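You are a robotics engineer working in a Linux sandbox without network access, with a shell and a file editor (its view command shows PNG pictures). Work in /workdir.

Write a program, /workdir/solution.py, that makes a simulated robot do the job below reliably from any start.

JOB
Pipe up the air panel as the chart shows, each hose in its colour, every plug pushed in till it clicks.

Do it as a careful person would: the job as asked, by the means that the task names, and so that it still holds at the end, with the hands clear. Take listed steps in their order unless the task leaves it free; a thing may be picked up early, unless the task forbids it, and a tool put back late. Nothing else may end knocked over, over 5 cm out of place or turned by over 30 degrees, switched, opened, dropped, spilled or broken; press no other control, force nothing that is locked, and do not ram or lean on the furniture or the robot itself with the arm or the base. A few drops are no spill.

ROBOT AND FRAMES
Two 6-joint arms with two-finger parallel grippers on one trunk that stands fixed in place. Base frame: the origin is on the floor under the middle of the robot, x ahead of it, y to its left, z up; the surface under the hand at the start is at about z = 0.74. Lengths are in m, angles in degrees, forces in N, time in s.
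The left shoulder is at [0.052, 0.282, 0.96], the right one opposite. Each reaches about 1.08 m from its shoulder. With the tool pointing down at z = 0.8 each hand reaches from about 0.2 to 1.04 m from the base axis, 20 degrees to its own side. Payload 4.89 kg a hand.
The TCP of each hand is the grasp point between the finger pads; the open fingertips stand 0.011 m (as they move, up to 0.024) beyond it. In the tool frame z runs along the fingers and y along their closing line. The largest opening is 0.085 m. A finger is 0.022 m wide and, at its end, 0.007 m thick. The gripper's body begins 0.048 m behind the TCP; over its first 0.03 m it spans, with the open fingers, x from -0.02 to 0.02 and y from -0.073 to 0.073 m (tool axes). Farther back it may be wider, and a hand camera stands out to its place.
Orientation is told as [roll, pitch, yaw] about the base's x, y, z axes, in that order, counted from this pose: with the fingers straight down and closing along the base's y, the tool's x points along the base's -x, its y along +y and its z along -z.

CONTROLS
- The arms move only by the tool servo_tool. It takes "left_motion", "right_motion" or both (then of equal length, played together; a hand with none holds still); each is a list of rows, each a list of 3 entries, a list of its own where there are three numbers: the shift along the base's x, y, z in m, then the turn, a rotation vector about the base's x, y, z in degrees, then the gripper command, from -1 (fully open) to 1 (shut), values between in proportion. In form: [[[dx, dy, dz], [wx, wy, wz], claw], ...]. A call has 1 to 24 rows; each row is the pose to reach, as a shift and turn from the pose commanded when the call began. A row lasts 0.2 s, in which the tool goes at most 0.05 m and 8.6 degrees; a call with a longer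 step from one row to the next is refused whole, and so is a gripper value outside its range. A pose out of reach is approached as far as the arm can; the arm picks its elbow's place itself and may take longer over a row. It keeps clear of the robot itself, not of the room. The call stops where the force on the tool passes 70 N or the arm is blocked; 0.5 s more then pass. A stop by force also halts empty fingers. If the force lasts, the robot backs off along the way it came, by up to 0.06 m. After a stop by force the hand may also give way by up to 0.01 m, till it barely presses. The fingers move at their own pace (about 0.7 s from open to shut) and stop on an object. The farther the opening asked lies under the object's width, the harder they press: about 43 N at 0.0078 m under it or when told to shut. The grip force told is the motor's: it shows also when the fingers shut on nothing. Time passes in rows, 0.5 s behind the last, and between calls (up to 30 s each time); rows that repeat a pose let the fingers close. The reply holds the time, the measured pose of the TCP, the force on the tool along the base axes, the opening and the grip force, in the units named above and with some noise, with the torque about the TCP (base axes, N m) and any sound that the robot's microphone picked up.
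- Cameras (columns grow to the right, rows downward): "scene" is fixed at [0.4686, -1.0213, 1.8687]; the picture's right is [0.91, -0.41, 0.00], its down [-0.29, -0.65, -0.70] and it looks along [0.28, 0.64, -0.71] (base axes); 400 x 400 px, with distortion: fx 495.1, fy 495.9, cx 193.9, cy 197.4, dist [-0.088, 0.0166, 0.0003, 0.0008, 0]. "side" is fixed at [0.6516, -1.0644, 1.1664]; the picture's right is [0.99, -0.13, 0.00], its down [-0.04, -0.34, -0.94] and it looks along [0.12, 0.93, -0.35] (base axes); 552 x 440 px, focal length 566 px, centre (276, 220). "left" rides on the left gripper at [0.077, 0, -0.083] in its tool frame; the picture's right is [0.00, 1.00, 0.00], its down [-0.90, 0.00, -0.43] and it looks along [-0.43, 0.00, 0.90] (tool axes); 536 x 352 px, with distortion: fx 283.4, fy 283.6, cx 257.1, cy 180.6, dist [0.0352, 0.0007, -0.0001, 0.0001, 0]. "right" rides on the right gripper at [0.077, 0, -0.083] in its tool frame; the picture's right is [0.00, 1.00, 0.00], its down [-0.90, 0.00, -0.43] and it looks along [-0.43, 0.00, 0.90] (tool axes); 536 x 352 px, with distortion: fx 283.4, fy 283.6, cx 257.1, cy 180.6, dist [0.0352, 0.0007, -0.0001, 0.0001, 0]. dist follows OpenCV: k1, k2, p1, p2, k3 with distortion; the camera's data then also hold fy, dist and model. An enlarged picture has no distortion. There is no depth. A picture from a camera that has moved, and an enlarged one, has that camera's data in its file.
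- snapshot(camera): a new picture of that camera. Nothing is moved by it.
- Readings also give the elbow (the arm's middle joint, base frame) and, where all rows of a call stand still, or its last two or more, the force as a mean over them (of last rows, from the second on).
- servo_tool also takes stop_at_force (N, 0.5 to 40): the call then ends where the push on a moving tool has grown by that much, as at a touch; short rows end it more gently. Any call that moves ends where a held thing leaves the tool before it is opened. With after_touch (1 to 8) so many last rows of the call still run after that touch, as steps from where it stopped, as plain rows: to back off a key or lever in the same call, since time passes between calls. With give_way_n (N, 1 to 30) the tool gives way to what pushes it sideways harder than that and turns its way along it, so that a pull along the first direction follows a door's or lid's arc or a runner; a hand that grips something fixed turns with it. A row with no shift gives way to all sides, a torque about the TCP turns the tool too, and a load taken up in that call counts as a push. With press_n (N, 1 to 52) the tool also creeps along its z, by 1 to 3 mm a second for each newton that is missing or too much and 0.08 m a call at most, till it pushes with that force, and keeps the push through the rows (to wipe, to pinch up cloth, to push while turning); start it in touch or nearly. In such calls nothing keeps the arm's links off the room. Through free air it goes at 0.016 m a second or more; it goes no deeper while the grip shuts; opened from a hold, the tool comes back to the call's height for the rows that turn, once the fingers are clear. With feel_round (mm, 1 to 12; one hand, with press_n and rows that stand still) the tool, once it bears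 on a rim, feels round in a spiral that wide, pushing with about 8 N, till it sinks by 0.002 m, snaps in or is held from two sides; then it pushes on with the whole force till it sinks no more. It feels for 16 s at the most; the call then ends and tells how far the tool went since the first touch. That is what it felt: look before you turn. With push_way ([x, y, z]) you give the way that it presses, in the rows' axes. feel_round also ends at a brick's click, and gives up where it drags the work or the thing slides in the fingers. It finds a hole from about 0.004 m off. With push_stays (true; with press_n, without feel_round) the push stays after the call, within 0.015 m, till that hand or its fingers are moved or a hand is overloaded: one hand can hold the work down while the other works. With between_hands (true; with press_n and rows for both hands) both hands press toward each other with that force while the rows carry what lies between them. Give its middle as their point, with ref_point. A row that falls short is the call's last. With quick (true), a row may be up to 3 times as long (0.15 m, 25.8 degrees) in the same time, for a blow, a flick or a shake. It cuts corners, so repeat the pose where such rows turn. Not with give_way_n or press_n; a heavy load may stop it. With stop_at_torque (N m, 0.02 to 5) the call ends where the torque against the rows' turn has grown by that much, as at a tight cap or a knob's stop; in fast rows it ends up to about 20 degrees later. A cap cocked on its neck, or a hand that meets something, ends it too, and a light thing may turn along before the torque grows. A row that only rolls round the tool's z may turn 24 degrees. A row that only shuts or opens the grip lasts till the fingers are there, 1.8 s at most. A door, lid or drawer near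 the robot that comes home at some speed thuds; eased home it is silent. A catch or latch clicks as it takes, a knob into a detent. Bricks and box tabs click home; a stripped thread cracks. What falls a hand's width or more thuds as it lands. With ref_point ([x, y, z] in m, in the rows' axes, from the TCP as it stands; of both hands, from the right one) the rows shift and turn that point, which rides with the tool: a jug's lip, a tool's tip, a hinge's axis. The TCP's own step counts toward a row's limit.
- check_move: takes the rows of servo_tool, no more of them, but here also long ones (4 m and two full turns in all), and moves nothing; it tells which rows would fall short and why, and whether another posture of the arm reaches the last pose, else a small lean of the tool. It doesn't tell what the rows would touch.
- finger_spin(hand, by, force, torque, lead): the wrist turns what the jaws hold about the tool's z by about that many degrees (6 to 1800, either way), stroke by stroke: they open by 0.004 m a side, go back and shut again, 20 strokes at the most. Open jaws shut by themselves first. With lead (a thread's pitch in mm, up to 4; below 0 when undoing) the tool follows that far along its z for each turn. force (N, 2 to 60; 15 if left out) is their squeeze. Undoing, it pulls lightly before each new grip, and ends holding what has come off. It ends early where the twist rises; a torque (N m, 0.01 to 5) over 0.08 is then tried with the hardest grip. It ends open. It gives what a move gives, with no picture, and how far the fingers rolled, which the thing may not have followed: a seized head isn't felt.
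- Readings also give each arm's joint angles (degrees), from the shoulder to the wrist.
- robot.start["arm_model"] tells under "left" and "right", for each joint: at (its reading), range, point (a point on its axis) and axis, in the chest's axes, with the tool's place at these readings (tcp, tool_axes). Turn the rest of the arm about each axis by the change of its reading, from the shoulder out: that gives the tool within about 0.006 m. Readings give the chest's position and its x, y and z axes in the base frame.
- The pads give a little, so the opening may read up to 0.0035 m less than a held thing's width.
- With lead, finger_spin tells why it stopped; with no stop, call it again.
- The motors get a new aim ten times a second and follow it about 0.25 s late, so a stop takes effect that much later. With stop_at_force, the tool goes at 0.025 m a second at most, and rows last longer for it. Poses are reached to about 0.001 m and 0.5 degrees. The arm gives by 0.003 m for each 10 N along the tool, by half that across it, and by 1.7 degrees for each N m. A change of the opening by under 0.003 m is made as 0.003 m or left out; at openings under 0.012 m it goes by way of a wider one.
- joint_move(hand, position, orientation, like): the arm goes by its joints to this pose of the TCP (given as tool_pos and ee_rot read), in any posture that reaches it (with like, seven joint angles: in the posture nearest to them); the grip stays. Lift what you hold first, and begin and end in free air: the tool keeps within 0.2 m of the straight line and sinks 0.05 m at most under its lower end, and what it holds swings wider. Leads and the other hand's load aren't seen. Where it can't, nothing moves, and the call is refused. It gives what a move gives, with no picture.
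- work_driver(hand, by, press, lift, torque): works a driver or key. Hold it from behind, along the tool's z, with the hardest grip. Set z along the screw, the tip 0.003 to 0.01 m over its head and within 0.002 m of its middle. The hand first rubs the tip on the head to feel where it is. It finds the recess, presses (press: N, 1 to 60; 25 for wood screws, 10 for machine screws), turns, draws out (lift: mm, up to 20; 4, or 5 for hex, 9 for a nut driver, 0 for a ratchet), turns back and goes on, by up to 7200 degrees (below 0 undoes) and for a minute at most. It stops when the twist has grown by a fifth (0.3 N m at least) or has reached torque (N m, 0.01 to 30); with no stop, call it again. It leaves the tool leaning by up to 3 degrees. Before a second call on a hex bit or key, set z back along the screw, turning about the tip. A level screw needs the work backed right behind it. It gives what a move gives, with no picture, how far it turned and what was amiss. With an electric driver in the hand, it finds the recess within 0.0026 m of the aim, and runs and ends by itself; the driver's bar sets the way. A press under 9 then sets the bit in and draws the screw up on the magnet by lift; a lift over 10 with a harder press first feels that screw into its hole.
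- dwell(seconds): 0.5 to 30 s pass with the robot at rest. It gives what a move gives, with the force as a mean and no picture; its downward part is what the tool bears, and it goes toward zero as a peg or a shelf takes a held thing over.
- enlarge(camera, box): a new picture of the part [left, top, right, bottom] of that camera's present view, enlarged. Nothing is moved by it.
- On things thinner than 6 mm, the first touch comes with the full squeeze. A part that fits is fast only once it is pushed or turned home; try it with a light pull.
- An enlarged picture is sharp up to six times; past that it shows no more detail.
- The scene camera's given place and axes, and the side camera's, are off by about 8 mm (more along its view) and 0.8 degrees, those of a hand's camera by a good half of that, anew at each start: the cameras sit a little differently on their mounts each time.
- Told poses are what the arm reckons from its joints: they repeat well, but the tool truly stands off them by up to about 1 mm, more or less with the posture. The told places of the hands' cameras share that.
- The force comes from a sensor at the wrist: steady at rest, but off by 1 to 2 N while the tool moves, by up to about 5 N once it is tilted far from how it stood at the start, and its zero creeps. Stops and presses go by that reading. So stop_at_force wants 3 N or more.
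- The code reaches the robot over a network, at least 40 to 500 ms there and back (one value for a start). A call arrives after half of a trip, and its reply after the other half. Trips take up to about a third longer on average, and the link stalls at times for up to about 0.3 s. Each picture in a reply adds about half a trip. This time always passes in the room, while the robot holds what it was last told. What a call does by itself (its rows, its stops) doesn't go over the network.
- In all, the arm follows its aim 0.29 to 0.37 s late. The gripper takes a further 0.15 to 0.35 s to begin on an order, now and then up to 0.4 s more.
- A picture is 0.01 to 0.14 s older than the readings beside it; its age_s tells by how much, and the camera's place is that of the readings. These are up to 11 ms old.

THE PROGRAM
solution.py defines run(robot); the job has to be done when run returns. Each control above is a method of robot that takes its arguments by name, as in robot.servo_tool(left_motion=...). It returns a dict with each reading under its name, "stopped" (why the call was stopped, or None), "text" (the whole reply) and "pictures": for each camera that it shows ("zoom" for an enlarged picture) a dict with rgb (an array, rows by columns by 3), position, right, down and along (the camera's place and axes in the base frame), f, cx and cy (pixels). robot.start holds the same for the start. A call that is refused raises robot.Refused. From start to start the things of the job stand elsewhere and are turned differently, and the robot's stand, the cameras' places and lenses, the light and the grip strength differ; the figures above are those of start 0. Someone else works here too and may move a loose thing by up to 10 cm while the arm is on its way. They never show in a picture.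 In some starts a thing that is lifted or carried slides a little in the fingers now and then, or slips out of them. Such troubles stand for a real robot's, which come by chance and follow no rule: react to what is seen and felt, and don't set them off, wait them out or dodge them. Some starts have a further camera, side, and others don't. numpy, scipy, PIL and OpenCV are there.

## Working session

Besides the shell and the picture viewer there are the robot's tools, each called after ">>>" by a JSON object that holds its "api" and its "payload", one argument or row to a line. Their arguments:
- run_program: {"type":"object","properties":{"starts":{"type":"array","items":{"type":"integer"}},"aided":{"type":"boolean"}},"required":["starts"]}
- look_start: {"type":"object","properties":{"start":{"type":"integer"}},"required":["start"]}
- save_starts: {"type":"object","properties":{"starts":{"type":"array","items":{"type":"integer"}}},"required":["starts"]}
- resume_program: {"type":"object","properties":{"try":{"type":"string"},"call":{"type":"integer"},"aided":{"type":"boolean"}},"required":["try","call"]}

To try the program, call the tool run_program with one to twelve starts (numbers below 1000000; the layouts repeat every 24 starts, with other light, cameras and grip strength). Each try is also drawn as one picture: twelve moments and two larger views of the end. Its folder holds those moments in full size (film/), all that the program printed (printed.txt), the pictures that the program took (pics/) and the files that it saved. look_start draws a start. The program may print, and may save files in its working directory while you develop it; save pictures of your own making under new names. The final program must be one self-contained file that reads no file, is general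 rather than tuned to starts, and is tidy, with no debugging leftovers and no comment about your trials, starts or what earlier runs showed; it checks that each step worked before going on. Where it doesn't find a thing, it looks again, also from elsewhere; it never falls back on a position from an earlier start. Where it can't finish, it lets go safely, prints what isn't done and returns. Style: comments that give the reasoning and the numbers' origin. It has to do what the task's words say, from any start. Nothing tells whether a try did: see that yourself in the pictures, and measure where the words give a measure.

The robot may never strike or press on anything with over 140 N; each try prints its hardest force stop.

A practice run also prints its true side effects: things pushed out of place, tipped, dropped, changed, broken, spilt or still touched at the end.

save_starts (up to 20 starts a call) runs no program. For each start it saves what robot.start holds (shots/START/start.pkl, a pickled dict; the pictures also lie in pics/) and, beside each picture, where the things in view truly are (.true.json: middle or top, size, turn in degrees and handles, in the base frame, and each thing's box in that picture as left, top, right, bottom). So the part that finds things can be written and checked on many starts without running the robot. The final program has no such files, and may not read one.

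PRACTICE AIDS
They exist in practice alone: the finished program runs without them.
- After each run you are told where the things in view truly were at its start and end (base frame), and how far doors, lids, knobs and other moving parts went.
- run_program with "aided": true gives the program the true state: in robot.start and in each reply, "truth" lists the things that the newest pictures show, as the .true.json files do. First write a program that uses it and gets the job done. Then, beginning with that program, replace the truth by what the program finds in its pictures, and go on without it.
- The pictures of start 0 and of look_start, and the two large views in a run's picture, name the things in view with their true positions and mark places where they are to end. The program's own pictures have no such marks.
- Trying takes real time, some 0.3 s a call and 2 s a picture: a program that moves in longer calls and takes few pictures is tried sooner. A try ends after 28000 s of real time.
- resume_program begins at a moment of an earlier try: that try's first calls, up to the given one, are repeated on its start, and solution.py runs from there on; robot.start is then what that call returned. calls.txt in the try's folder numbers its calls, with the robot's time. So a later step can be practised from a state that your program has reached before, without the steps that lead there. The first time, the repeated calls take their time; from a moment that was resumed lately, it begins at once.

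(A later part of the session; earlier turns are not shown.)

```bash
cd /workdir && cat src/p3.py src/p4.py
```

```text
# ---------------------------------------------------------------------------------------------
# One arm: its moves, its fingers and its camera
# ---------------------------------------------------------------------------------------------

class Arm:
    ROW_SHIFT, ROW_TURN = 0.048, 8.2    # just under what one row may do
    FULL_OPENING = 0.085

    def __init__(self, robot, name):
        self.robot, self.name = robot, name
        self.side = 1 if name == "left" else -1
        self.linkage = Linkage(robot.start, name)
        self.reading = robot.start
        self.aim = self.pose()
        self.opening = self.FULL_OPENING
        self.fix = np.zeros(6)
        self.lens = robot.start["pictures"][name]
        told, (p, axes) = View(self.lens), self.pose()
        self.mount = axes.T @ (told.position - p), axes.T @ told.axes

    def pose(self):
        rolled = Rotation.from_euler("xyz", self.reading[self.name + "_ee_rot"], degrees=True)
        return np.array(self.reading[self.name + "_tool_pos"]), rolled.as_matrix() @ slanted(0, 0)

    def joints(self):
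        return np.delete(self.reading[self.name + "_joint angles"], 2)

    def width(self):
        return self.reading[self.name + "_width"]

    def force(self):
        return np.array(self.reading.get(self.name + "_mean force", self.reading[self.name + "_force"]))

    def heard(self):
        return str(self.reading.get("heard", ""))

    def call(self, control, **arguments):
        try:
            return getattr(self.robot, control)(**arguments)
        except self.robot.Refused as refusal:
            raise Setback(f"{control} was refused: {refusal}") from refusal

    def servo(self, poses, **options):
        """One call of servo_tool through these poses; tells why it stopped, or None."""
        claw = float(np.clip(1 - 2 * self.opening / self.FULL_OPENING, -1, 1))
        rows = [[(p - self.aim[0]).tolist(), turn_between(self.aim[1], axes).tolist(), claw]
                for p, axes in poses]
        self.reading = self.call("servo_tool", **{self.name + "_motion": rows}, **options)
        stopped = self.reading["stopped"]
        # Rows count from the pose last commanded, which a stop sets back to where the tool is.
        self.aim = self.pose() if stopped else poses[-1]
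        log(self, len(rows), options)  #DBG
        return stopped

    def follow(self, way, pace=1.0, **options):
        """Go through the poses of a way, cut into rows; tells why it stopped, or None."""
        def length(a, b):
            return max(dist(a[0], b[0]) / self.ROW_SHIFT,
                       np.linalg.norm(turn_between(a[1], b[1])) / self.ROW_TURN) / pace

        way = [self.aim] + list(way)
        marks = np.cumsum([0] + [length(a, b) + 1e-6 for a, b in zip(way, way[1:])])
        poses = []
        for at in np.linspace(0, marks[-1], int(marks[-1]) + 2)[1:]:
            k = min(np.searchsorted(marks, at), len(way) - 1)
            poses.append(blend(way[k - 1], way[k], (at - marks[k - 1]) / (marks[k] - marks[k - 1])))
        for part in np.array_split(np.arange(len(poses)), (len(poses) + 23) // 24):
            stopped = self.servo([poses[k] for k in part], **options)
            if stopped:
                return stopped
        return None

    def go(self, way, pace=1.0):
        """Like follow, for a way that should be free: any stop is a setback."""
        stopped = self.follow(way, pace)
        if stopped:
            raise Setback(f"the {self.name} arm was stopped: {stopped}")
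        if dist(self.pose()[0], self.aim[0]) > 0.0025:
            self.aim = self.pose()

    def grip(self, opening):
        self.opening = opening
        self.servo([self.aim])

    def camera(self, pose=None):
        """A view without a new picture: where the camera is, or would be at this pose."""
        p, axes = pose or self.pose()
        right, down, along = (axes @ self.mount[1]).T
        told = dict(self.lens, position=p + axes @ self.mount[0], right=right, down=down, along=along)
        return View(told, self.fix)

    def facing(self, axes, target, distance):
        """The pose with these axes that has the target in the part of the picture that is free
        of fingers, 14 degrees above its middle."""
        sight = self.mount[1] @ [0, -np.sin(np.radians(14)), np.cos(np.radians(14))]
        return target - axes @ (self.mount[0] + sight * distance), axes

    def look(self, points, border=0.0):
        """An enlarged picture that holds these points with a border round them."""
        camera = self.camera()
        points = np.atleast_2d(points)
        pixels, pad = camera.project(points), border * camera.scale(points)[:, None]
        low, high = (pixels - pad).min(0), (pixels + pad).max(0)
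        low, high = np.clip(low, 0, camera.size), np.clip(high, 0, camera.size)
        # The box gets the picture's shape; past six times an enlargement shows no more.
        half = camera.size * np.clip(np.max((high - low) / camera.size), 1 / 6, 1) / 2
        middle = np.clip((low + high) / 2, half, camera.size - half)
        box = np.concatenate([middle - half, middle + half]).round().astype(int).tolist()
        reply = self.call("enlarge", camera=self.name, box=box)
        view = View(reply["pictures"]["zoom"], self.fix)
        keep(self, view, reply)  #DBG
        return view

    def snapshot(self):
        reply = self.call("snapshot", camera=self.name)
        view = View(reply["pictures"][self.name], self.fix)
        keep(self, view, reply)  #DBG
        return view


# ---------------------------------------------------------------------------------------------
# Keeping clear of things, and choosing a grasp
# ---------------------------------------------------------------------------------------------

PAD_HALF = 0.011    # half a finger's width, given with the robot
PAD_END = 0.024     # how far the nearly shut fingertips stand beyond the TCP, likewise
PAD_THICK = 0.007
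ARCH_H = 0.21       # how high a fitted hose may stand over the bench


def hand_spheres(opening):
    """Spheres (x, y, z, radius; tool axes) that fill the hand, sized from pictures of it."""
    def link(start, end, count, half_width):
        return [(x, y, z, 0.007) for y, z in np.linspace(start, end, count)
                for x in (0.007 - half_width, half_width - 0.007)]

    half = opening / 2
    # Each finger hangs on two links, which swing back by 13 mm as it opens from 25 mm to the full.
    back = 0.013 * np.clip((opening - 0.025) / 0.06, 0, 1)
    joint, knuckle = (half + 0.026, -0.027 - back), (0.060, -0.070 - 1.3 * back)
    finger = [(x, half + PAD_THICK / 2, z - back, 0.004) for x in (-0.007, 0.007) for z in (0.020, 0.012, 0.004, -0.004)]
    finger += link((half + 0.0075, -back), (half + 0.016, -0.017 - back), 3, 0.0135)
    finger += link(joint, knuckle, 5, 0.0135) + link((half + 0.008, -0.021 - back), (0.013, -0.065), 4, 0.0195)
    finger += [(0, 0.040, -0.085, 0.020)]
    body = [(0, 0, z, 0.042) for z in (-0.10, -0.13, -0.16)] + [(0, 0, z, 0.05) for z in (-0.19, -0.24)]
    camera = [(0.084, 0, -0.098, 0.024), (0.055, 0, -0.120, 0.015), (-0.043, 0, -0.106, 0.022)]
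    return np.concatenate([finger, np.array(finger) * [1, -1, 1, 1], body, camera])


def box_gap(points, low, high):
    """Distance from points to boxes; below 0 inside."""
    out = np.maximum(low - points, points - high)
    return np.linalg.norm(np.maximum(out, 0), axis=-1) + np.minimum(out.max(-1), 0)


class Room:
    """What is known of the bench: the panel, the chart, and which ports hold which colour."""
    # Bench and plate count as this much lower, so that fingertips that just touch them have as
    # much clearance as is asked of everything else.
    SINK = 0.004

    def __init__(self):
        self.panel = self.chart = None
        self.filled = {}

    def gap(self, points, but=None):
        """Distance from each point to the nearest hard thing, leaving out the port but."""
        if self.panel is None:
            return points[..., 2] - BENCH_Z - ARCH_H
        local = self.panel.local(points)
        boxes = np.array(FIXTURES + [PLATE + (PLATE_H - self.SINK,)])
        low = np.column_stack([boxes[:, 0], boxes[:, 2], -np.ones(len(boxes))])
        gaps = [local[..., 2] + self.SINK, box_gap(local[..., None, :], low, boxes[:, [1, 3, 4]]).min(-1)]
        for key, place in PORTS.items():
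            if key != but:
                top = PORT_H + (BODY_HALF + TAIL if key in self.filled else 0)
                polar = np.stack([dist(local[..., :2], place), local[..., 2]], -1)
                gaps.append(box_gap(polar, -1, np.array([RING_R + 0.001, top])))
        if self.chart:
            # The board, with 0.15 behind it for its prop.
            half = Chart.WIDTH / 2
            gaps.append(box_gap((points - self.chart.origin) @ self.chart.axes,
                                np.array([0, -half, 0]), np.array([0.15, half, Chart.HEIGHT])))
        return np.min(gaps, axis=0)

    def arch_gap(self, points):
        """Distance from each point to the space that the fitted hoses may take up.

        An arch leans by up to 0.045, and one that stands on the front row alone may sag back as
        far as the second row. The hand may brush one, but must not get in under it and lift.
        """
        gaps = [np.ones(points.shape[:-1])]
        for a, b in itertools.combinations(self.filled, 2):
            if a[0] == b[0] and self.filled[a] == self.filled[b]:
                low, high = np.sort([PORTS[a], PORTS[b]], axis=0) + [[-0.03, -0.045], [0.045, 0.045]]
                gaps.append(box_gap(self.panel.local(points), np.append(low, -1),
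                                    np.array([max(high[0], 0.11), high[1], ARCH_H])))
        return np.min(gaps, axis=0)

    def clearance(self, arm, joints, opening, but=None):
        """For rows of joint angles, how near the arm and its hand come to anything hard, and how
        near to the fitted hoses."""
        tcp, axes, limb = arm.linkage.forward(joints)
        spheres = hand_spheres(opening)
        centres = np.concatenate([tcp[:, None] + spheres[:, :3] @ axes.transpose(0, 2, 1), limb], 1)
        radii = np.append(spheres[:, 3], [0.05] * limb.shape[1])
        return (self.gap(centres, but) - radii).min(1), (self.arch_gap(centres) - radii).min(1)

    def room_at(self, arm, pose, opening, spare=0.0, but=None):
        """The two clearances at a pose; -1 if the arm can't get there."""
        joints = arm.linkage.inverse(pose, spare)
        return -np.ones(2) if joints is None else np.ravel(self.clearance(arm, joints, opening, but))

    def veiled(self, view):
        return hide_fixed(view, self.panel, self.chart, self.filled)


def between_pads(plug, width):
    """A plug (in tool axes) as jaws of this width must hold it: square to their closing line,
    and across its flats (13 mm) or its corners (15 mm)."""
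    axis, closing = unit(plug.axis * [1, 0, 1]), np.array([0.0, 1.0, 0.0])
    axes = np.stack([axis, closing, np.cross(axis, closing)], 1) @ turn([1, 0, 0], 30 * (width < 0.0141))
    return Plug(plug.colour, plug.centre * [1, 0, 1], axes)


class Grasp:
    """A way to take a loose plug from its two sides.

    twist is the hand's azimuth from the way the hose leaves, and tilt the hand's as for a level
    plug. With little twist and the hand leaning back over the hose by about 45 degrees, the plug
    can go straight to its port. Any other grasp only serves to shift it. A plug that lies askew
    is turned by the closing jaws. play is the room beside each pad, and over keeps the
    fingertips higher.
    """

    def __init__(self, plug, floor, twist, tilt, play, over):
        self.plug, self.twist, self.tilt = plug, twist, tilt
        skew = np.radians(abs((twist + 90) % 180 - 90))
        self.opening = 2 * (BODY_R * np.cos(skew) + BODY_HALF * np.sin(skew) + play)
        self.direct = abs(twist) <= 20 and tilt <= -32 and not over
        self.azimuth = azimuth_of(-plug.axis) + twist
        axes = slanted(self.azimuth, tilt)
        # The fingertips' lowest part goes beside the body's middle, 6 mm under its axis. For
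        # plugging in it goes 4 mm farther back, so that no finger reaches past the body.
        p = 0.004 * self.direct * level(self.azimuth) - axes @ [PAD_HALF * np.clip(tilt / 45, -1, 1), 0, PAD_END]
        p[2] = over - 0.006 - self.lowest(axes)
        pitch = turn(np.cross(UP, plug.axis), plug.pitch())
        p, axes = plug.centre + pitch @ p, pitch @ axes
        p[2] = max(p[2], floor + 0.0005 - self.lowest(axes))
        self.pose, self.up = (p, axes), pitch @ UP

    @staticmethod
    def lowest(axes):
        return min((axes @ [x, 0, PAD_END])[2] for x in (-PAD_HALF, PAD_HALF))

    def backed(self, distance):
        return self.pose[0] + distance * self.up, self.pose[1]

    def caught(self, clutter, margin):
        """How many of these points the fingers would come down on or sweep up."""
        x, y, z = ((clutter - self.pose[0]) @ self.pose[1]).T
        return np.sum((np.abs(x) < PAD_HALF + margin) & (z < PAD_END + margin)
                      & (np.abs(y) < self.opening / 2 + PAD_THICK + margin))


def clutter_round(plug, plugs, hoses):
    """Points on top of whatever else lies near a plug."""
    points = [np.zeros((0, 3))]
    for colour, hose in hoses.items():
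        along, aside, _ = ((hose - plug.centre) @ plug.axes).T
        own = (np.abs(aside) < 0.013) & (along < 0.02) & (colour == plug.colour)
        points.append(hose[~own] + UP * HOSE_R)
    shape = [[x, y, 0.003] for x in np.linspace(-BODY_HALF, BODY_HALF, 7) for y in (-BODY_R, 0, BODY_R)]
    shape += [[x, 0, 0.003] for x in (-TAIL, -0.017, 0.018, TIP)]
    for other in plugs:
        if other.colour != plug.colour or dist(other.centre, plug.centre) > 0.013:
            points.append(Plug.lying(other.colour, other.centre, azimuth_of(other.axis)).at(shape))
    points = np.concatenate(points)
    return points[dist(points, plug.centre) < 0.06]


def best_grasp(arm, room, plug, clutter):
    """The cheapest grasp of a plug that the arm can make, and its cost; (inf, None) if none.

    Shifting a plug first costs 3; grazing a neighbour costs less than that, catching it more.
    """
    # The fingertips come down a little behind the middle, which may be on the plate's edge.
    options, floor = [], room.panel.floor([plug.centre, plug.centre - 0.008 * plug.axis]).max()
    for twist, tilt, play, over in itertools.product(
            [t + flip for t in (0, 10, -10, 20, -20, 32, -32, 45, -45) for flip in (0, 180)],
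            (-45, -40, -33, -20, 0, 15, 30), (0.005, 0.0025), (0, 2 * HOSE_R)):
        # Fingertips that stay over a neighbour hose only grip well if they stand upright.
        if not over or tilt == 0:
            grasp = Grasp(plug, floor, twist, tilt, play, over)
            cost = 0.04 * abs((twist + 90) % 180 - 90) + 0.5 * (play < 0.004) + 1.5 * (over > 0)
            cost += 0.06 * (tilt + 45) if grasp.direct else 3 + 0.01 * abs(tilt + 10)
            options.append((cost, grasp))
    best = np.inf, None
    for cost, grasp in sorted(options, key=lambda option: option[0]):
        if cost >= best[0]:
            break
        gap, arch_gap = np.min([room.room_at(arm, grasp.backed(d), grasp.opening, 1) for d in (0, 0.03)], axis=0)
        if gap > 0.003:
            cost += 100 * max(-0.025 - arch_gap, 0)
            hit, near = grasp.caught(clutter, 0), grasp.caught(clutter, 0.0015)
            cost += 4 * min(hit / 3, 1) + 0.1 * hit + 0.7 * min(near / 3, 1)
            cost += 0.5 * (arm.linkage.inverse(grasp.pose, 4) is None)
            best = min(best, (cost, grasp), key=lambda option: option[0])
    return best
```

```bash
cd /workdir && sed -n 1,380p src/p5.py
```

```text
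# ---------------------------------------------------------------------------------------------
# One arm getting about and looking round
# ---------------------------------------------------------------------------------------------

def straight(start, end):
    """Poses 2 cm apart along the straight way from start to end."""
    count = int(dist(start[0], end[0]) / 0.02) + 1
    return [blend(start, end, (k + 1) / count) for k in range(count)]


def shifted(pose, shift):
    return pose[0] + shift, pose[1]


class Scout:
    """An arm that knows the room: it plans its ways and finds things."""

    def __init__(self, arm, room):
        self.arm, self.room, self.side = arm, room, arm.side
        self.panel = None

    def joints_along(self, poses):
        """Joint angles from the present aim through these poses, each leg straight in the
        joints; None if a pose is out of reach."""
        marks = [self.arm.linkage.inverse(pose) for pose in poses]
        if any(mark is None for mark in marks):
            return None
        start = self.arm.linkage.inverse(self.arm.aim, -1)
        marks = [self.arm.joints() if start is None else start] + marks
        legs = [np.linspace(a, b, int(np.abs(b - a).max() / 2) + 2)[1:] for a, b in zip(marks, marks[1:])]
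        return np.concatenate([marks[:1]] + legs)

    def drive(self, choices, pace=1.0):
        """Go the first of these ways that is as clear as its two ends allow, else the clearest."""
        best, least = None, np.inf
        for poses in choices:
            joints = self.joints_along(poses)
            if joints is None:
                continue
            hard, soft = self.room.clearance(self.arm, joints, max(self.arm.opening, self.arm.width()))
            lack = [max(min(0.016, gaps[0], gaps[-1]) - 0.001 - gaps.min(), 0) for gaps in (hard, soft)]
            if (hard.min() > 0 or not lack[0]) and 10 * lack[0] + lack[1] < least:
                best, least = joints, 10 * lack[0] + lack[1]
            if least < 0.005:
                break
        if best is None:
            raise Setback(f"the {self.arm.name} arm has no clear way")
        if least >= 0.005: note('TIGHT way', least)  #DBG
        tcp, axes, _ = self.arm.linkage.forward(best[1:])
        self.arm.go(zip(tcp, axes), pace)

    def reachable(self, pose):
        """The pose, drawn toward the arm's foot as far as it takes to be reached."""
        back = unit((self.arm.linkage.foot - pose[0]) * [1, 1, 0])
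        for distance in np.arange(0, 0.3, 0.02):
            if self.arm.linkage.inverse(shifted(pose, back * distance), 1) is not None:
                return shifted(pose, back * distance)
        return pose

    def raised(self, pose, height):
        lift = (self.panel.bench if self.panel else BENCH_Z) + height - pose[0][2]
        return self.reachable(shifted(pose, UP * lift)) if lift > 0 else pose

    def travel(self, pose, hop=False):
        """Go to a pose over the top of the fitted hoses; a short hop may stay low."""
        start = self.arm.aim
        choices = []
        for height in (0,) * hop + (ARCH_H + 0.05, ARCH_H + 0.13, ARCH_H + 0.21):
            up, over = self.raised(start, height), self.raised(pose, height)
            choices += [straight(start, up) + [over] + straight(over, pose), [up, over, pose]]
        self.drive(choices)

    def park(self):
        """Out of the other arm's way, and clear of the bench."""
        self.travel((np.array([0.45, 0.55 * self.side, 1.1]), slanted(0, 0)))

    def vantage(self, target, distance, azimuths, tilt):
        """A pose that faces the target, tilted more than asked only where reach demands it."""
        for lean, farther, azimuth in itertools.product(range(tilt, 56, 5), (1, 1.2), azimuths):
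            pose = self.arm.facing(slanted(azimuth, lean), target, distance * farther)
            if np.all(self.room.room_at(self.arm, pose, self.arm.opening, 2) > [0.02, 0]):
                return pose
        return None

    def visit(self, target, distance, azimuths, tilt, hop=False):
        """Go and face a target; tells whether that could be done."""
        pose = self.vantage(target, distance, azimuths, tilt)
        if pose is not None:
            self.travel(pose, hop)
        return pose is not None

    def locate_panel(self):
        """Find the panel, and calibrate this hand's camera on its ports."""
        arm, side = self.arm, self.side
        TAG[0] = 'over'  #DBG
        if self.room.panel:
            spots = [self.room.panel.at(0.05, 0.1 * side + v, PORT_H) for v in (0, -0.1, 0.1)]
        else:
            spots = [[x, y * side, BENCH_Z + PORT_H] for x in (0.72, 0.55, 0.88) for y in (0.15, -0.05, 0.35)]
        for spot in spots:
            if self.visit(np.array(spot), 0.42, [0], 0):
                views = [arm.snapshot()]
                panel = find_panel(views[0])
                if panel:
                    break
        else:
            raise Setback("the panel was not found")
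        self.room.panel = panel
        # Views from three sides tell a shift of the mount from a turn; a near one fixes its depth.
        TAG[0] = 'cal'  #DBG
        middle = panel.at(0.05, 0.11 * side, PORT_H)
        for azimuth, tilt, distance in ((90 * side, -30, 0.32), (-80 * side, 25, 0.30), (0, 30, 0.27)):
            if self.visit(middle, distance, [panel.yaw + azimuth], tilt):
                views.append(arm.look(middle, 0.12))
        near = panel.port((side, "A"))
        if self.visit(near, 0.17, [panel.yaw], 10, hop=True):
            views.append(arm.look(near, 0.045))
        fix = arm.fix
        for within in (0.012, 0.003):
            sightings = []
            for view, key in itertools.product([View(view.picture, fix) for view in views], PORTS):
                mouth = None if key in self.room.filled else find_mouth(view, panel.port(key), within)
                if mouth is not None:
                    sightings.append((view.picture, key, view.project(mouth)))
            if len(sightings) < 10 or len({id(picture) for picture, _, _ in sightings}) < 3:
                raise Setback("too few ports were seen to calibrate the camera")
            fix, panel, miss = calibrate(sightings, panel)
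            note('cal', len(sightings), fix, panel.origin, panel.yaw, miss)  #DBG
        if miss > 0.001:
            raise Setback("the views of the panel do not agree")
        arm.fix, self.panel, self.room.panel = fix, panel, panel
        dump(kind='cal', arm=arm.name, origin=panel.origin, yaw=panel.yaw)  #DBG

    def study_chart(self):
        """Read the chart behind the panel; returns its list of (colour, port, port)."""
        TAG[0] = 'chart'  #DBG
        for v, distance in ((0, 0.55), (-0.15, 0.6), (0.15, 0.6), (0, 0.45), (-0.35, 0.6), (0.35, 0.6)):
            target = self.panel.at(0.45, v, 0.11)
            if self.visit(target, distance, [self.panel.yaw], 35):
                found = read_chart(self.arm.snapshot(), self.panel.bench)
                found = found or read_chart(self.arm.look(target, 0.22), self.panel.bench)
                if found:
                    self.room.chart, wiring = found
                    dump(kind='chart', origin=found[0].origin, yaw=found[0].yaw)  #DBG
                    return wiring
        raise Setback("the chart could not be read")

    def scan(self, spot, distance, border):
        """A view of a spot from as steeply above as can be; None if there is no such pose."""
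        self.arm.opening = Arm.FULL_OPENING     # keeps the fingers at the picture's corners
        toward = azimuth_of(spot - self.arm.linkage.foot)
        if not self.visit(spot, distance, [self.panel.yaw, toward], -10):
            return None
        return self.room.veiled(self.arm.look(spot, border))

    def examine(self, plug, sight, azimuth):
        """Measure a plug from close by. Returns it and points of what lies round it.

        Two views from 0.1 apart give its height and pitch too: it may lie on another hose, or
        be held up at the back by its own.
        """
        arm = self.arm
        arm.opening = 0.07
        for distance in (0.2, 0.28, 0.36):
            middle = self.vantage(plug.centre, distance, [azimuth, self.panel.yaw], -20)
            poses = [self.reachable(shifted(middle, d * middle[1][:, 1])) for d in (-0.05, 0.05)] if middle else []
            if poses and all(np.all(self.room.room_at(arm, pose, arm.opening) > [0.012, 0]) for pose in poses):
                break
        else:
            raise Setback("the plug can't be seen from close by")
        views = []
        for pose in poses:
            self.travel(pose, hop=bool(views))
            views.append(self.room.veiled(arm.look([plug.centre, plug.centre + 0.03 * sight], 0.048)))
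        seen = pinpoint(views, plug, sight)
        if seen is None:
            raise Setback("the plug is not where it was seen")
        floor = self.panel.floor(seen.centre)
        if abs(seen.centre[2] - floor - BODY_FLAT) < 0.0015 and abs(seen.pitch()) < 4:
            seen = Plug.lying(seen.colour, [*seen.centre[:2], floor + BODY_FLAT], azimuth_of(seen.axis))
        # Seen from one side, a raised plug seems to lie beside its true place.
        view = views[-1]
        seeming = Plug.lying(seen.colour, view.at_height(view.project(seen.centre), floor + BODY_FLAT), azimuth_of(seen.axis))
        return seen, clutter_round(seeming, *find_lying(view, self.panel))


# ---------------------------------------------------------------------------------------------
# One arm fitting hoses
# ---------------------------------------------------------------------------------------------

HOME = np.zeros(3), np.eye(3)
STEM_LEN = TIP - BODY_HALF
GRIPPED = 0.0115, 0.0165    # a body's 13 to 15 mm, with what the pads give
SEATED = 0.0015             # a plug that is off its catch stands 2 mm or more off the ring
# Which ways the hand may face, outward from straight ahead, at a port with hoses round it: the
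# front row is served from the front, the second from the outer side, where it is still free.
AZIMUTHS = (20, 0, 35, -20, -40), (-90, -75, -105, -60, -45, -120)


class Fitter(Scout):
    """An arm that takes plugs and puts them into ports."""

    def __init__(self, arm, room):
        super().__init__(arm, room)
        self.held = None    # the plug in the hand, in tool axes
        self.laid = False   # whether the hose in work was last put down beside the panel
        self.failed = []    # where taking a plug has gone wrong
        self.unsure = set()     # ports that have to be looked at before going on

    def outboard(self, u, v, height=0.0):
        """A place on this arm's half, v counted outward."""
        return self.panel.at(u, v * self.side, height)

    def trail_end(self, key):
        """Where a hose's loose end should lie once the other is in this port: outward of it, in
        line with the lane between the two rows of ports."""
        return self.outboard(0.05, abs(PORTS[key][1]) + 0.255)

    def done_beyond(self, colour):
        """Whether the other half has its hose of this colour already."""
        return any(key[0] != self.side and held == colour for key, held in self.room.filled.items())

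    # Taking a plug -----------------------------------------------------------------------------

    def choose(self, colour, spots, distance, border, rate):
        """Scan spots for the plug that is best to take; returns it, the line of sight it was
        seen on and the hand's azimuth. rate(view, plug) is the extra cost of taking a plug.

        The longer the search, the costlier a plug it settles for.
        """
        best = np.inf, None
        for spot, enough in zip(spots, itertools.chain([0.7, 4], itertools.repeat(7))):
            view = self.scan(spot, distance, border)
            plugs, hoses = find_lying(view, self.panel) if view else ([], {})
            note('scan', spot, [(p.colour, self.panel.local(p.centre).round(3).tolist(), round(azimuth_of(p.axis)), round(float(p.doubt), 1), round(float(p.score), 2)) for p in plugs])  #DBG
            for plug in plugs:
                extra = rate(view, plug) if plug.colour == colour else np.inf
                if extra < np.inf:
                    cost, grasp = best_grasp(self.arm, self.room, plug, clutter_round(plug, plugs, hoses))
                    # A plug that seems out of reach among the fixtures may in fact lie on them.
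                    cost = min(cost, 15) + plug.doubt + extra
                    cost += (2.5 + plug.doubt) * sum(dist(plug.centre, p) < 0.03 for p in self.failed)
                    note('option', plug.centre, round(cost, 2), grasp and (grasp.twist, grasp.tilt, grasp.direct))  #DBG
                    if cost < best[0]:
                        best = cost, (plug, unit(view.position - plug.centre),
                                      grasp.azimuth if grasp else self.panel.yaw)
            if best[0] < enough:
                break
        if best[1] is None:
            raise Setback("no plug of its colour was found")
        return best[1]

    def choose_hose(self, colour):
        """Either end of this half's loose hose of a colour."""
        def rate(view, plug):
            # A hose lies nearly straight, so its middle is half its length behind a plug. One
            # that lies on the other half is left to the other arm, unless there is no other.
            middle = self.panel.local(plug.centre - plug.axis * (HOSE_LEN / 2 + TAIL))[1] * self.side
            foreign = middle < 0 and not self.done_beyond(colour)
            return foreign * (10 - 30 * middle)

        TAG[0] = 'survey ' + colour  #DBG
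        places = [(0.24, 0.42), (0.24, 0.10), (0.02, 0.46), (0.02, 0.14), (0.42, 0.55), (0.2, 0.68), (0.2, -0.2)]
        if self.laid:
            places.insert(0, places.pop(2))
        return self.choose(colour, [self.outboard(*place) for place in places], 0.40, 0.15, rate)

    def choose_end(self, colour, anchor):
        """The loose end of the hose that hangs on the port anchor."""
        top = self.panel.port(anchor) + UP * (BODY_HALF + TAIL)

        def rate(view, plug):
            # A raised plug seems farther off than it is; 0.04 allows for that.
            if dist(plug.centre, top) > HOSE_LEN + TAIL + 0.04:
                return np.inf
            if joined(view, colour, plug.centre, top):
                return 0
            # Where the hose can't be traced, a plug near the middle may be the other half's.
            alone = self.done_beyond(colour) or self.panel.local(plug.centre)[1] * self.side > 0.17
            return 5 if alone else np.inf

        TAG[0] = 'end ' + colour  #DBG
        foot = self.panel.at(*PORTS[anchor])
        spots = [foot + 0.15 * level(self.panel.yaw + a * self.side) for a in (80, 20, -40, -100, 160)]
        return self.choose(colour, spots, 0.38, 0.15, rate)

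    def take(self, plug, sight, azimuth):
        """Grip a plug and lift it a little; tells whether it can go straight to its port."""
        arm = self.arm
        TAG[0] = 'close ' + plug.colour  #DBG
        self.failed.append(plug.centre)
        seen, clutter = self.examine(plug, sight, azimuth)
        cost, grasp = best_grasp(arm, self.room, seen, clutter)
        if grasp is None:
            raise Setback("the plug can't be reached")
        note('grasp', self.panel.local(seen.centre), round(azimuth_of(seen.axis)), round(seen.pitch()), 'moved', seen.centre - plug.centre, round(cost, 2), grasp.twist, grasp.tilt, round(grasp.opening, 3), grasp.direct)  #DBG
        dump(kind='grasp', plug=pl(seen), pose=grasp.pose)  #DBG
        arm.opening = grasp.opening
        self.travel(grasp.backed(0.03), hop=True)
        arm.go([grasp.backed(0.016)])
        arm.follow([grasp.pose], stop_at_force=5)
        note('down', arm.pose()[0] - grasp.pose[0])  #DBG
        if (arm.pose()[0] - grasp.pose[0]) @ grasp.up > 0.0055:
            raise Setback("the fingers came down on something")
        arm.grip(0)
        if not GRIPPED[0] < arm.width() < GRIPPED[1]:
            raise Setback(f"the fingers shut to {arm.width() * 1000:.0f} mm, which is no plug")
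        self.held = seen.carried(arm.pose(), HOME)
        arm.go([shifted(arm.aim, 0.02 * UP)], 0.5)
        TAG[0] = 'held'  #DBG
        self.measure(may_be_reversed=True)
        self.failed.pop()
        return self.fit_to_plug_in()

    def plug(self):
        """The held plug in the base frame."""
        return self.held.carried(HOME, self.arm.pose())

    def measure(self, may_be_reversed=False):
        """Find how the plug sits between the pads now."""
        self.held = between_pads(self.held, self.arm.width())
        prior = self.plug()
        view = self.arm.look(prior.at([[-TAIL - 0.002, 0, 0], [TIP, 0, 0]]), 0.007)
        if may_be_reversed and hose_behind(view, prior) < -0.12:
            prior = prior.flipped()
        plug, share = fit_held(view, prior)
        note('measure', round(share, 2), (plug.centre - prior.centre) @ prior.axes * 1000, turn_between(prior.axes, plug.axes) @ prior.axes, 'w', self.arm.width(), 'behind', round(hose_behind(view, plug), 2))  #DBG
        dump(kind='measure', plug=pl(plug), share=share)  #DBG
        if share < 0.35:
            raise Setback("the plug does not show between the fingers")
        self.held = plug.carried(self.arm.pose(), HOME)

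    def slant(self):
        """The angle from the fingers' direction to the held plug's, toward the camera."""
        return np.degrees(np.arctan2(self.held.axis[0], self.held.axis[2]))

    def fit_to_plug_in(self):
        """Whether the plug sits so that it can be pushed home: at a slant that keeps the hand
        off the panel, with the pads over enough of the body and not far past its front."""
        pad = np.array([[x, 0, PAD_END] for x in (-PAD_HALF, PAD_HALF)]) - self.held.centre
        body = self.held.centre + np.outer(np.arange(-0.0115, 0.012, 0.001), self.held.axis)
        covered_mm = np.sum((np.abs(body[:, 0]) < PAD_HALF) & (body[:, 2] < PAD_END))
        note('hold', 'slant', round(self.slant()), 'covered', covered_mm, 'past', round(((pad @ self.held.axis).max() - BODY_HALF) * 1000, 1))  #DBG
        return 28 < self.slant() < 64 and covered_mm >= 5 and (pad @ self.held.axis).max() < BODY_HALF + 0.006

    # Carrying it -------------------------------------------------------------------------------

    def heading(self):
        """The hand's azimuth, as slanted takes it."""
        return azimuth_of(np.cross(self.arm.aim[1][:, 1], UP))

    def holding(self, azimuth, pitch, centre):
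        """The pose that has the held plug's centre there, its stem pitch degrees below level and
        its hose leaving toward azimuth."""
        if self.slant() > 0:
            axes = slanted(azimuth, self.slant() - 90 + pitch)
        else:
            axes = slanted(azimuth + 180, self.slant() + 90 - pitch)
        return centre - axes @ self.held.centre, axes

    def over_port(self, azimuth, mouth, height):
        """The pose that stands the held plug with its tip so high over a port's mouth."""
        _, axes = self.holding(azimuth, 90, mouth)
        return mouth + UP * height - axes @ self.held.tip(), axes

    def approach(self, key, azimuths):
        """The first of these azimuths from which the held plug can be pushed home there."""
        azimuths = self.panel.yaw + self.side * np.array(azimuths)
        gaps = [min(self.room.room_at(self.arm, self.over_port(azimuth, self.panel.port(key), height), 0.026, 2, key)[0]
                    for height in (-STEM_LEN, 0.06)) for azimuth in azimuths]
        note('approach', key, np.round(gaps, 4))  #DBG
        best = np.argmax(np.minimum(gaps, 0.008))
        if gaps[best] < 0.001:
            raise Setback("the plug sits so that it can't be brought to its port")
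        return azimuths[best]

    def lift_clear(self):
        """Lift the held plug till the hose's other end hangs free, and stand the hand upright."""
```

```bash
cd /workdir && sed -n 380,700p src/p5.py; cat src/dbg.py
```

```text
        """Lift the held plug till the hose's other end hangs free, and stand the hand upright."""
        start = self.arm.aim
        up = self.raised(start, 0.18)
        top = self.raised((start[0], slanted(self.heading(), 0)), 0.37)
        self.drive([straight(start, up) + [top], [up, top]], 0.7)

    def trail(self, key, azimuth):
        """Bring a hanging hose's upper plug to its port, and so lay the rest of it out.

        The hose bows over from the upright plug and hangs 0.1 ahead of it, which is allowed for
        so that its end lands in line with the lane. Dragging it in low stretches it out.
        """
        u, v = np.abs(PORTS[key])
        far = self.outboard(u - 0.04, v + 0.34) + 0.1 * (level(self.panel.yaw) - level(azimuth))
        high = self.raised((far, slanted(azimuth, 0)), 0.37)
        self.drive([[high, self.holding(azimuth, 90, far + 0.31 * UP)]], 0.7)
        watch_side(self.arm, 'hang')  #DBG
        low = PORT_H + TIP + 0.018
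        way = [far + 0.23 * UP, self.outboard(u - 0.025, v + 0.27, 0.15), self.outboard(u, v + 0.16, low),
               self.outboard(u, v, low)]
        self.drive([[self.holding(azimuth, 90, point + rise * UP) for point in way] for rise in (0, 0.05)], 0.5)

    def near_anchor(self, anchor, toward):
        """A point for the held plug that leaves the hose slack: a pull of 8 N unseats the plug
        at its other end."""
        port = self.panel.port(anchor)
        return port + 0.16 * unit((toward - port) * [1, 1, 0]) + 0.12 * UP

    def bring_round(self, anchor, key, azimuth):
        """Bring a hose's second plug over its port, on an arc round the first so that the hose
        keeps a wide bend. A half turn goes by the front, where the hose stays ahead of the hand."""
        start, foot, port = self.arm.aim, self.panel.port(anchor), self.panel.port(key)
        bearing = azimuth_of(start[0] - foot)
        sweep = self.side * ((self.side * (azimuth_of(port - foot) - bearing) + 150) % 360 - 150)
        swing = (azimuth - self.heading() + 180) % 360 - 180

        def along(t, rise):
            radius, height = np.interp(t, (0, 1), (0.16, dist(port, foot))), 0.12 + rise if t < 1 else TIP + 0.06
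            return self.holding(azimuth - (1 - t) * swing, np.interp(t, (0, 0.6), (40, 90)),
                                foot + radius * level(bearing + t * sweep) + height * UP)

        self.drive([straight(start, shifted(start, 0.04 * UP)) + [self.reachable(along(t, rise)) for t in np.linspace(0, 1, 5)]
                    for rise in (0, 0.04)], 0.6)

    def lay_down(self, anchor):
        """Lay the held plug where it can be taken straight to a port, its hose drawn out behind."""
        arm, start = self.arm, self.arm.aim
        if anchor is None:
            self.lift_clear()
            spot, azimuth = self.outboard(0.0, 0.40), self.panel.yaw + 50 * self.side
            first = []
            points = [spot + out * level(azimuth) + high * UP for out, high in ((0.30, 0.35), (0.29, 0.28), (0.18, 0.14))]
        else:
            spot, azimuth = self.trail_end(anchor), self.panel.yaw - 90 * self.side
            first = straight(start, shifted(start, 0.04 * UP))
            points = [self.near_anchor(anchor, toward) for toward in (start[0], spot)]
        spot[2] = self.panel.floor(spot) + BODY_FLAT
        down = self.holding(azimuth, 0, spot)
        upright = slanted(azimuth + 180 * (self.slant() < 0), 0)
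        self.drive([first + [self.reachable((point, upright)) for point in points] + [shifted(down, 0.03 * UP)]], 0.6)
        arm.follow([shifted(down, -0.002 * UP)], stop_at_force=4)
        arm.grip(0.026)
        self.held, self.laid = None, anchor is None
        arm.go([shifted(arm.aim, 0.04 * UP)], 0.6)

    # Plugging it in ----------------------------------------------------------------------------

    def line_up(self, key, azimuth):
        """Stand the held plug's tip 7 mm over the port's mouth; returns where the mouth is.

        Plug and ring are measured from one pose, so errors in the camera's place drop out.
        """
        arm, port = self.arm, self.panel.port(key)
        TAG[0] = f'port {key}'  #DBG
        mouth = port
        arm.go([self.over_port(azimuth, mouth, 0.010)], 0.5)
        for _ in range(3):
            self.measure()
            if (not self.fit_to_plug_in()
                    or self.room.room_at(arm, self.over_port(azimuth, port, -STEM_LEN), 0.026, but=key)[0] < 0):
                raise Setback("the plug has slid so that it can't be pushed home")
            view = arm.look(port, 0.018)
            seen, share = fit_ring(view, port)
            note('ring', (seen - port) @ turn(UP, azimuth) * 1000, round(share, 2))  #DBG
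            dump(kind='ring', seen=seen, port=port, share=share, azimuth=azimuth)  #DBG
            if share > 0.5:
                # The ring's size tells its distance only about as well as the calibration does.
                sight = unit(seen - view.position)
                mouth = seen - 0.5 * sight * ((seen - port) @ sight)
            wanted = self.over_port(azimuth, mouth, 0.007)
            miss = dist(wanted[0], arm.pose()[0])
            swing = np.linalg.norm(turn_between(wanted[1], arm.pose()[1]))
            arm.go([wanted], 0.5)
            if miss < 0.007 and swing < 7:
                break
        return mouth

    def press(self, distance):
        """Push the held plug down by at most so far; tells whether it clicked.

        The catch takes about 14 N, and push fits up to 30. Under that push the arm gives by up
        to 7 mm and a weak grip lets the plug creep, so a harder push goes a little farther.
        """
        for force, more in ((22, distance + 0.006), (34, 0.006)):
            self.arm.follow([shifted(self.arm.aim, -UP * more)], stop_at_force=force)
            note('push', force, self.plug().tip()[2] - self.panel.bench - PORT_H, self.arm.heard(), self.arm.width(), self.arm.reading[self.arm.name + '_finger_force'])  #DBG
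            if "snap" in self.arm.heard():
                return True
            if self.arm.width() < GRIPPED[0]:
                break
        return False

    def push_home(self, key, azimuth):
        """Put the held plug into a port and push till it clicks."""
        arm = self.arm

        def depth():
            return mouth[2] - self.plug().tip()[2]

        for _ in range(3):
            mouth = self.line_up(key, azimuth)
            # The stem slides in for 5 mm with under 7 N; a hard push on the rim would throw it
            # out of the fingers. So it is tried gently, and felt for if it bears on the rim.
            arm.follow([self.over_port(azimuth, mouth, -0.007)], stop_at_force=7)
            note('probe', depth(), (self.plug().tip() - mouth) @ turn(UP, azimuth) * 1000, (arm.force() @ turn(UP, azimuth)).round(1))  #DBG
            if depth() < 0.0028:
                arm.servo([arm.aim] * 2, press_n=9, push_way=[0, 0, -1], feel_round=4)
                note('felt', depth(), (self.plug().tip() - mouth) @ turn(UP, azimuth) * 1000)  #DBG
            if "snap" in arm.heard() or (depth() > 0.0028 and self.press(STEM_LEN - depth())):
                return
            if arm.width() < GRIPPED[0]:
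                raise Setback("the plug slipped out of the fingers")
            arm.follow([shifted(arm.aim, UP * (depth() + 0.010))], stop_at_force=12)
        raise Setback("the plug did not click")

    def let_go(self):
        """Open a little, and draw the fingers back the way they point."""
        self.arm.grip(0.026)
        self.held = None
        self.arm.go([shifted(self.arm.aim, 0.02 * UP - 0.06 * self.arm.aim[1][:, 2])], 0.6)

    def plug_in(self, key, azimuth):
        self.unsure.add(key)
        self.push_home(key, azimuth)
        self.room.filled[key] = self.held.colour
        self.let_go()

    # Checking the work -------------------------------------------------------------------------

    def lift_at(self, key, colour):
        """How far the plug in a port stands off its ring; infinite if there is none.

        The gap only shows in a flat view. Since a hose may hide it, bad news is checked from
        other sides.
        """
        arm, mouth = self.arm, self.panel.port(key)
        middle, lifts = mouth + BODY_HALF * UP, []
        TAG[0] = f'seat {key}'  #DBG
        for azimuth in (None, 0, -22, 22):
            if azimuth is None:
                # Right after letting go, the hand is already in a good place.
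                camera = arm.camera()
                sight = middle - camera.position
                placed = (np.linalg.norm(sight) < 0.23 and angle_between(sight, -UP) > 58
                          and angle_between(sight * [1, 1, 0], level(self.heading())) < 6)
            else:
                arm.opening = 0.06
                placed = self.visit(middle, 0.2 + 1.1 * PORTS[key][0], [self.panel.yaw + azimuth * self.side], 53, hop=True)
            if placed:
                lifts.append(fit_seated(arm.look(middle, 0.03), mouth, colour))
                note('lift', key, azimuth, round(lifts[-1] * 1000, 1))  #DBG
                if lifts[-1] < SEATED:
                    break
        if not lifts:
            raise Setback(f"port {key[1]} can't be seen")
        return min(lifts)

    def reseat(self, key, colour, lift):
        """Take hold of a plug that stands proud of its port, and push it home."""
        arm, model = self.arm, Plug.lying(colour, UP, 0)
        self.held = model.carried(Grasp(model, 0, 0, -45, 0, 0).pose, HOME)
        try:
            pose = self.over_port(self.approach(key, AZIMUTHS[PORTS[key][0] > 0]), self.panel.port(key), lift - STEM_LEN)
            arm.opening = 0.026
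            self.travel(shifted(pose, 0.02 * UP - 0.06 * pose[1][:, 2]), hop=True)
            arm.follow([pose], stop_at_force=6)
            if dist(arm.pose()[0], pose[0]) < 0.004:
                arm.grip(0)
                if GRIPPED[0] < arm.width() < GRIPPED[1]:
                    self.press(lift)
            self.let_go()
        finally:
            self.held = None

    def verify(self, key, colour):
        """Look at a port and note what it holds; a plug that is not home is pushed again."""
        lift = self.lift_at(key, colour)
        self.room.filled.pop(key, None)
        if lift < np.inf:
            self.room.filled[key] = colour
        if SEATED <= lift < np.inf:
            self.reseat(key, colour, lift)
        else:
            self.unsure.discard(key)

    # A whole hose ------------------------------------------------------------------------------

    def fit_first(self, colour, key):
        direct = self.take(*self.choose_hose(colour))
        self.laid = False
        if not direct:
            return self.lay_down(None)
        azimuth = self.approach(key, (0, -20, 20, -40, -60))
        self.lift_clear()
        self.trail(key, azimuth)
        self.plug_in(key, azimuth)

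    def fit_second(self, colour, anchor, key):
        if not self.take(*self.choose_end(colour, anchor)):
            return self.lay_down(anchor)
        azimuth = self.approach(key, AZIMUTHS[PORTS[key][0] > 0])
        self.bring_round(anchor, key, azimuth)
        self.plug_in(key, azimuth)

    def recover(self, anchor=None):
        """After a setback, get the hand empty and free."""
        arm = self.arm
        if self.held is not None and arm.width() > GRIPPED[0]:
            with suppress(Setback):
                return self.lay_down(anchor)
        self.held = None
        with suppress(Setback):
            arm.grip(max(0.026, arm.width()))
            arm.follow([self.reachable(shifted(arm.aim, 0.04 * UP))], 0.6)

    def insist(self, step, tries=3):
        """Do a step that needs an empty hand, again after a setback; the last one is passed on."""
        for _ in range(tries - 1):
            try:
                return step()
            except Setback as setback:
                print(f"{setback}; trying again")
                self.recover()
        return step()

    def fit_hose(self, colour, ends):
        """Work on a hose till both ends are seen to be home, or till the tries are used up.
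        Each step starts from what the ports are known to hold, so any of them can be repeated."""
        self.failed = []
        for _ in range(16):
            anchor = next((key for key in ends if key in self.room.filled), None)
            empty = [key for key in ends if key not in self.room.filled]
            unsure = [key for key in ends if key in self.unsure]
            try:
                if unsure:
                    self.verify(unsure[0], colour)
                elif anchor is None:
                    self.fit_first(colour, ends[0])
                elif empty:
                    self.fit_second(colour, anchor, empty[0])
                else:
                    return
            except Setback as setback:
                print(f"{colour} hose {ends[0][1]}-{ends[1][1]}: {setback}")
                note('SETBACK', setback)  #DBG
                watch_side(self.arm, 'setback')  #DBG
                self.recover(anchor)


# ---------------------------------------------------------------------------------------------
# The job
# ---------------------------------------------------------------------------------------------

def in_working_order(wiring):
    """The chart's hoses as (colour, ends).

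    A hose starts at its outermost port in the front row, so that its other end can be laid
    beside the panel. The innermost go first: the hand then never reaches across a fitted one.
    """
    hoses = [(colour, sorted(ends, key=lambda key: (PORTS[key][0], -abs(PORTS[key][1]))))
             for colour, *ends in wiring]
    return sorted(hoses, key=lambda hose: abs(PORTS[hose[1][0]][1]))


def pipe_up(fitters):
    """Fit all hoses, then go over them again, since later work may have tugged at them."""
    hoses = None
    fitters[1].insist(fitters[1].park)
    for fitter in fitters * 2:
        if fitter.panel is None:
            fitter.insist(fitter.locate_panel)
        hoses = hoses or in_working_order(fitter.insist(fitter.study_chart))
        for colour, ends in hoses:
            if ends[0][0] == fitter.side:
                fitter.unsure.update(key for key in ends if key in fitter.room.filled)
                fitter.fit_hose(colour, ends)
        fitter.insist(fitter.park)


def run(robot):
    room = Room()
    fitters = [Fitter(Arm(robot, name), room) for name in ("right", "left")]
    try:
        pipe_up(fitters)
    except Setback as setback:
        print(f"Giving up: {setback}")
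        for fitter in fitters:
            fitter.recover()
            with suppress(Setback):
                fitter.park()
    missing = [f"{'pusher' if key[0] > 0 else 'gate'} {key[1]}" for key in PORTS
               if key not in room.filled or any(key in fitter.unsure for fitter in fitters)]
    print("Not done: " + ", ".join(missing) if missing else "All plugs clicked and were seen to be home.")


_N = [0]
TAG = ['']
_T = [0.0]
np.set_printoptions(precision=4, suppress=True, linewidth=200)
def note(*a):
    with open('log.txt', 'a') as f: print(f'[{_T[0]:.1f}]', *a, file=f)
def log(arm, n, options):
    r = arm.reading; _T[0] = r['time']
    note(f"   {arm.name[0]} n={n} {options or ''} p={r[arm.name+'_tool_pos']} q={np.round(arm.joints()).astype(int).tolist()} F={arm.force().round(1).tolist()} w={arm.width()} {r.get('heard','')} {(r['stopped'] or '')[:160]}")
def keep(arm, view, reply):
    _N[0] += 1
    view.n = _N[0]
    pickle.dump(dict(picture=view.picture, fix=arm.fix, pose=arm.pose(), arm=arm.name, tag=TAG[0], width=arm.width(), mount=arm.mount, time=arm.reading['time'], truth=reply.get('truth')), open(f"k{_N[0]:03d}.pkl", "wb"))
    note(f"   pic k{_N[0]:03d} {TAG[0]}")
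def dump(**k):
    with open('dump.pkl', 'ab') as f: pickle.dump(dict(k, n=_N[0], time=_T[0]), f)
def pl(p): return p.colour, p.centre, p.axes
def watch_side(arm, tag):
    TAG[0] = tag
    cam = 'scene'
    v = View(arm.robot.start['pictures'][cam]); c = v.project(arm.pose()[0] * [1, 1, 0] + [0, 0, .85]); h = 65
    c = np.clip(c, h, v.size - h)
    r = arm.robot.enlarge(camera=cam, box=[int(x) for x in (*(c - h), *(c + h))]); keep(arm, View(r['pictures']['zoom']), r)
```

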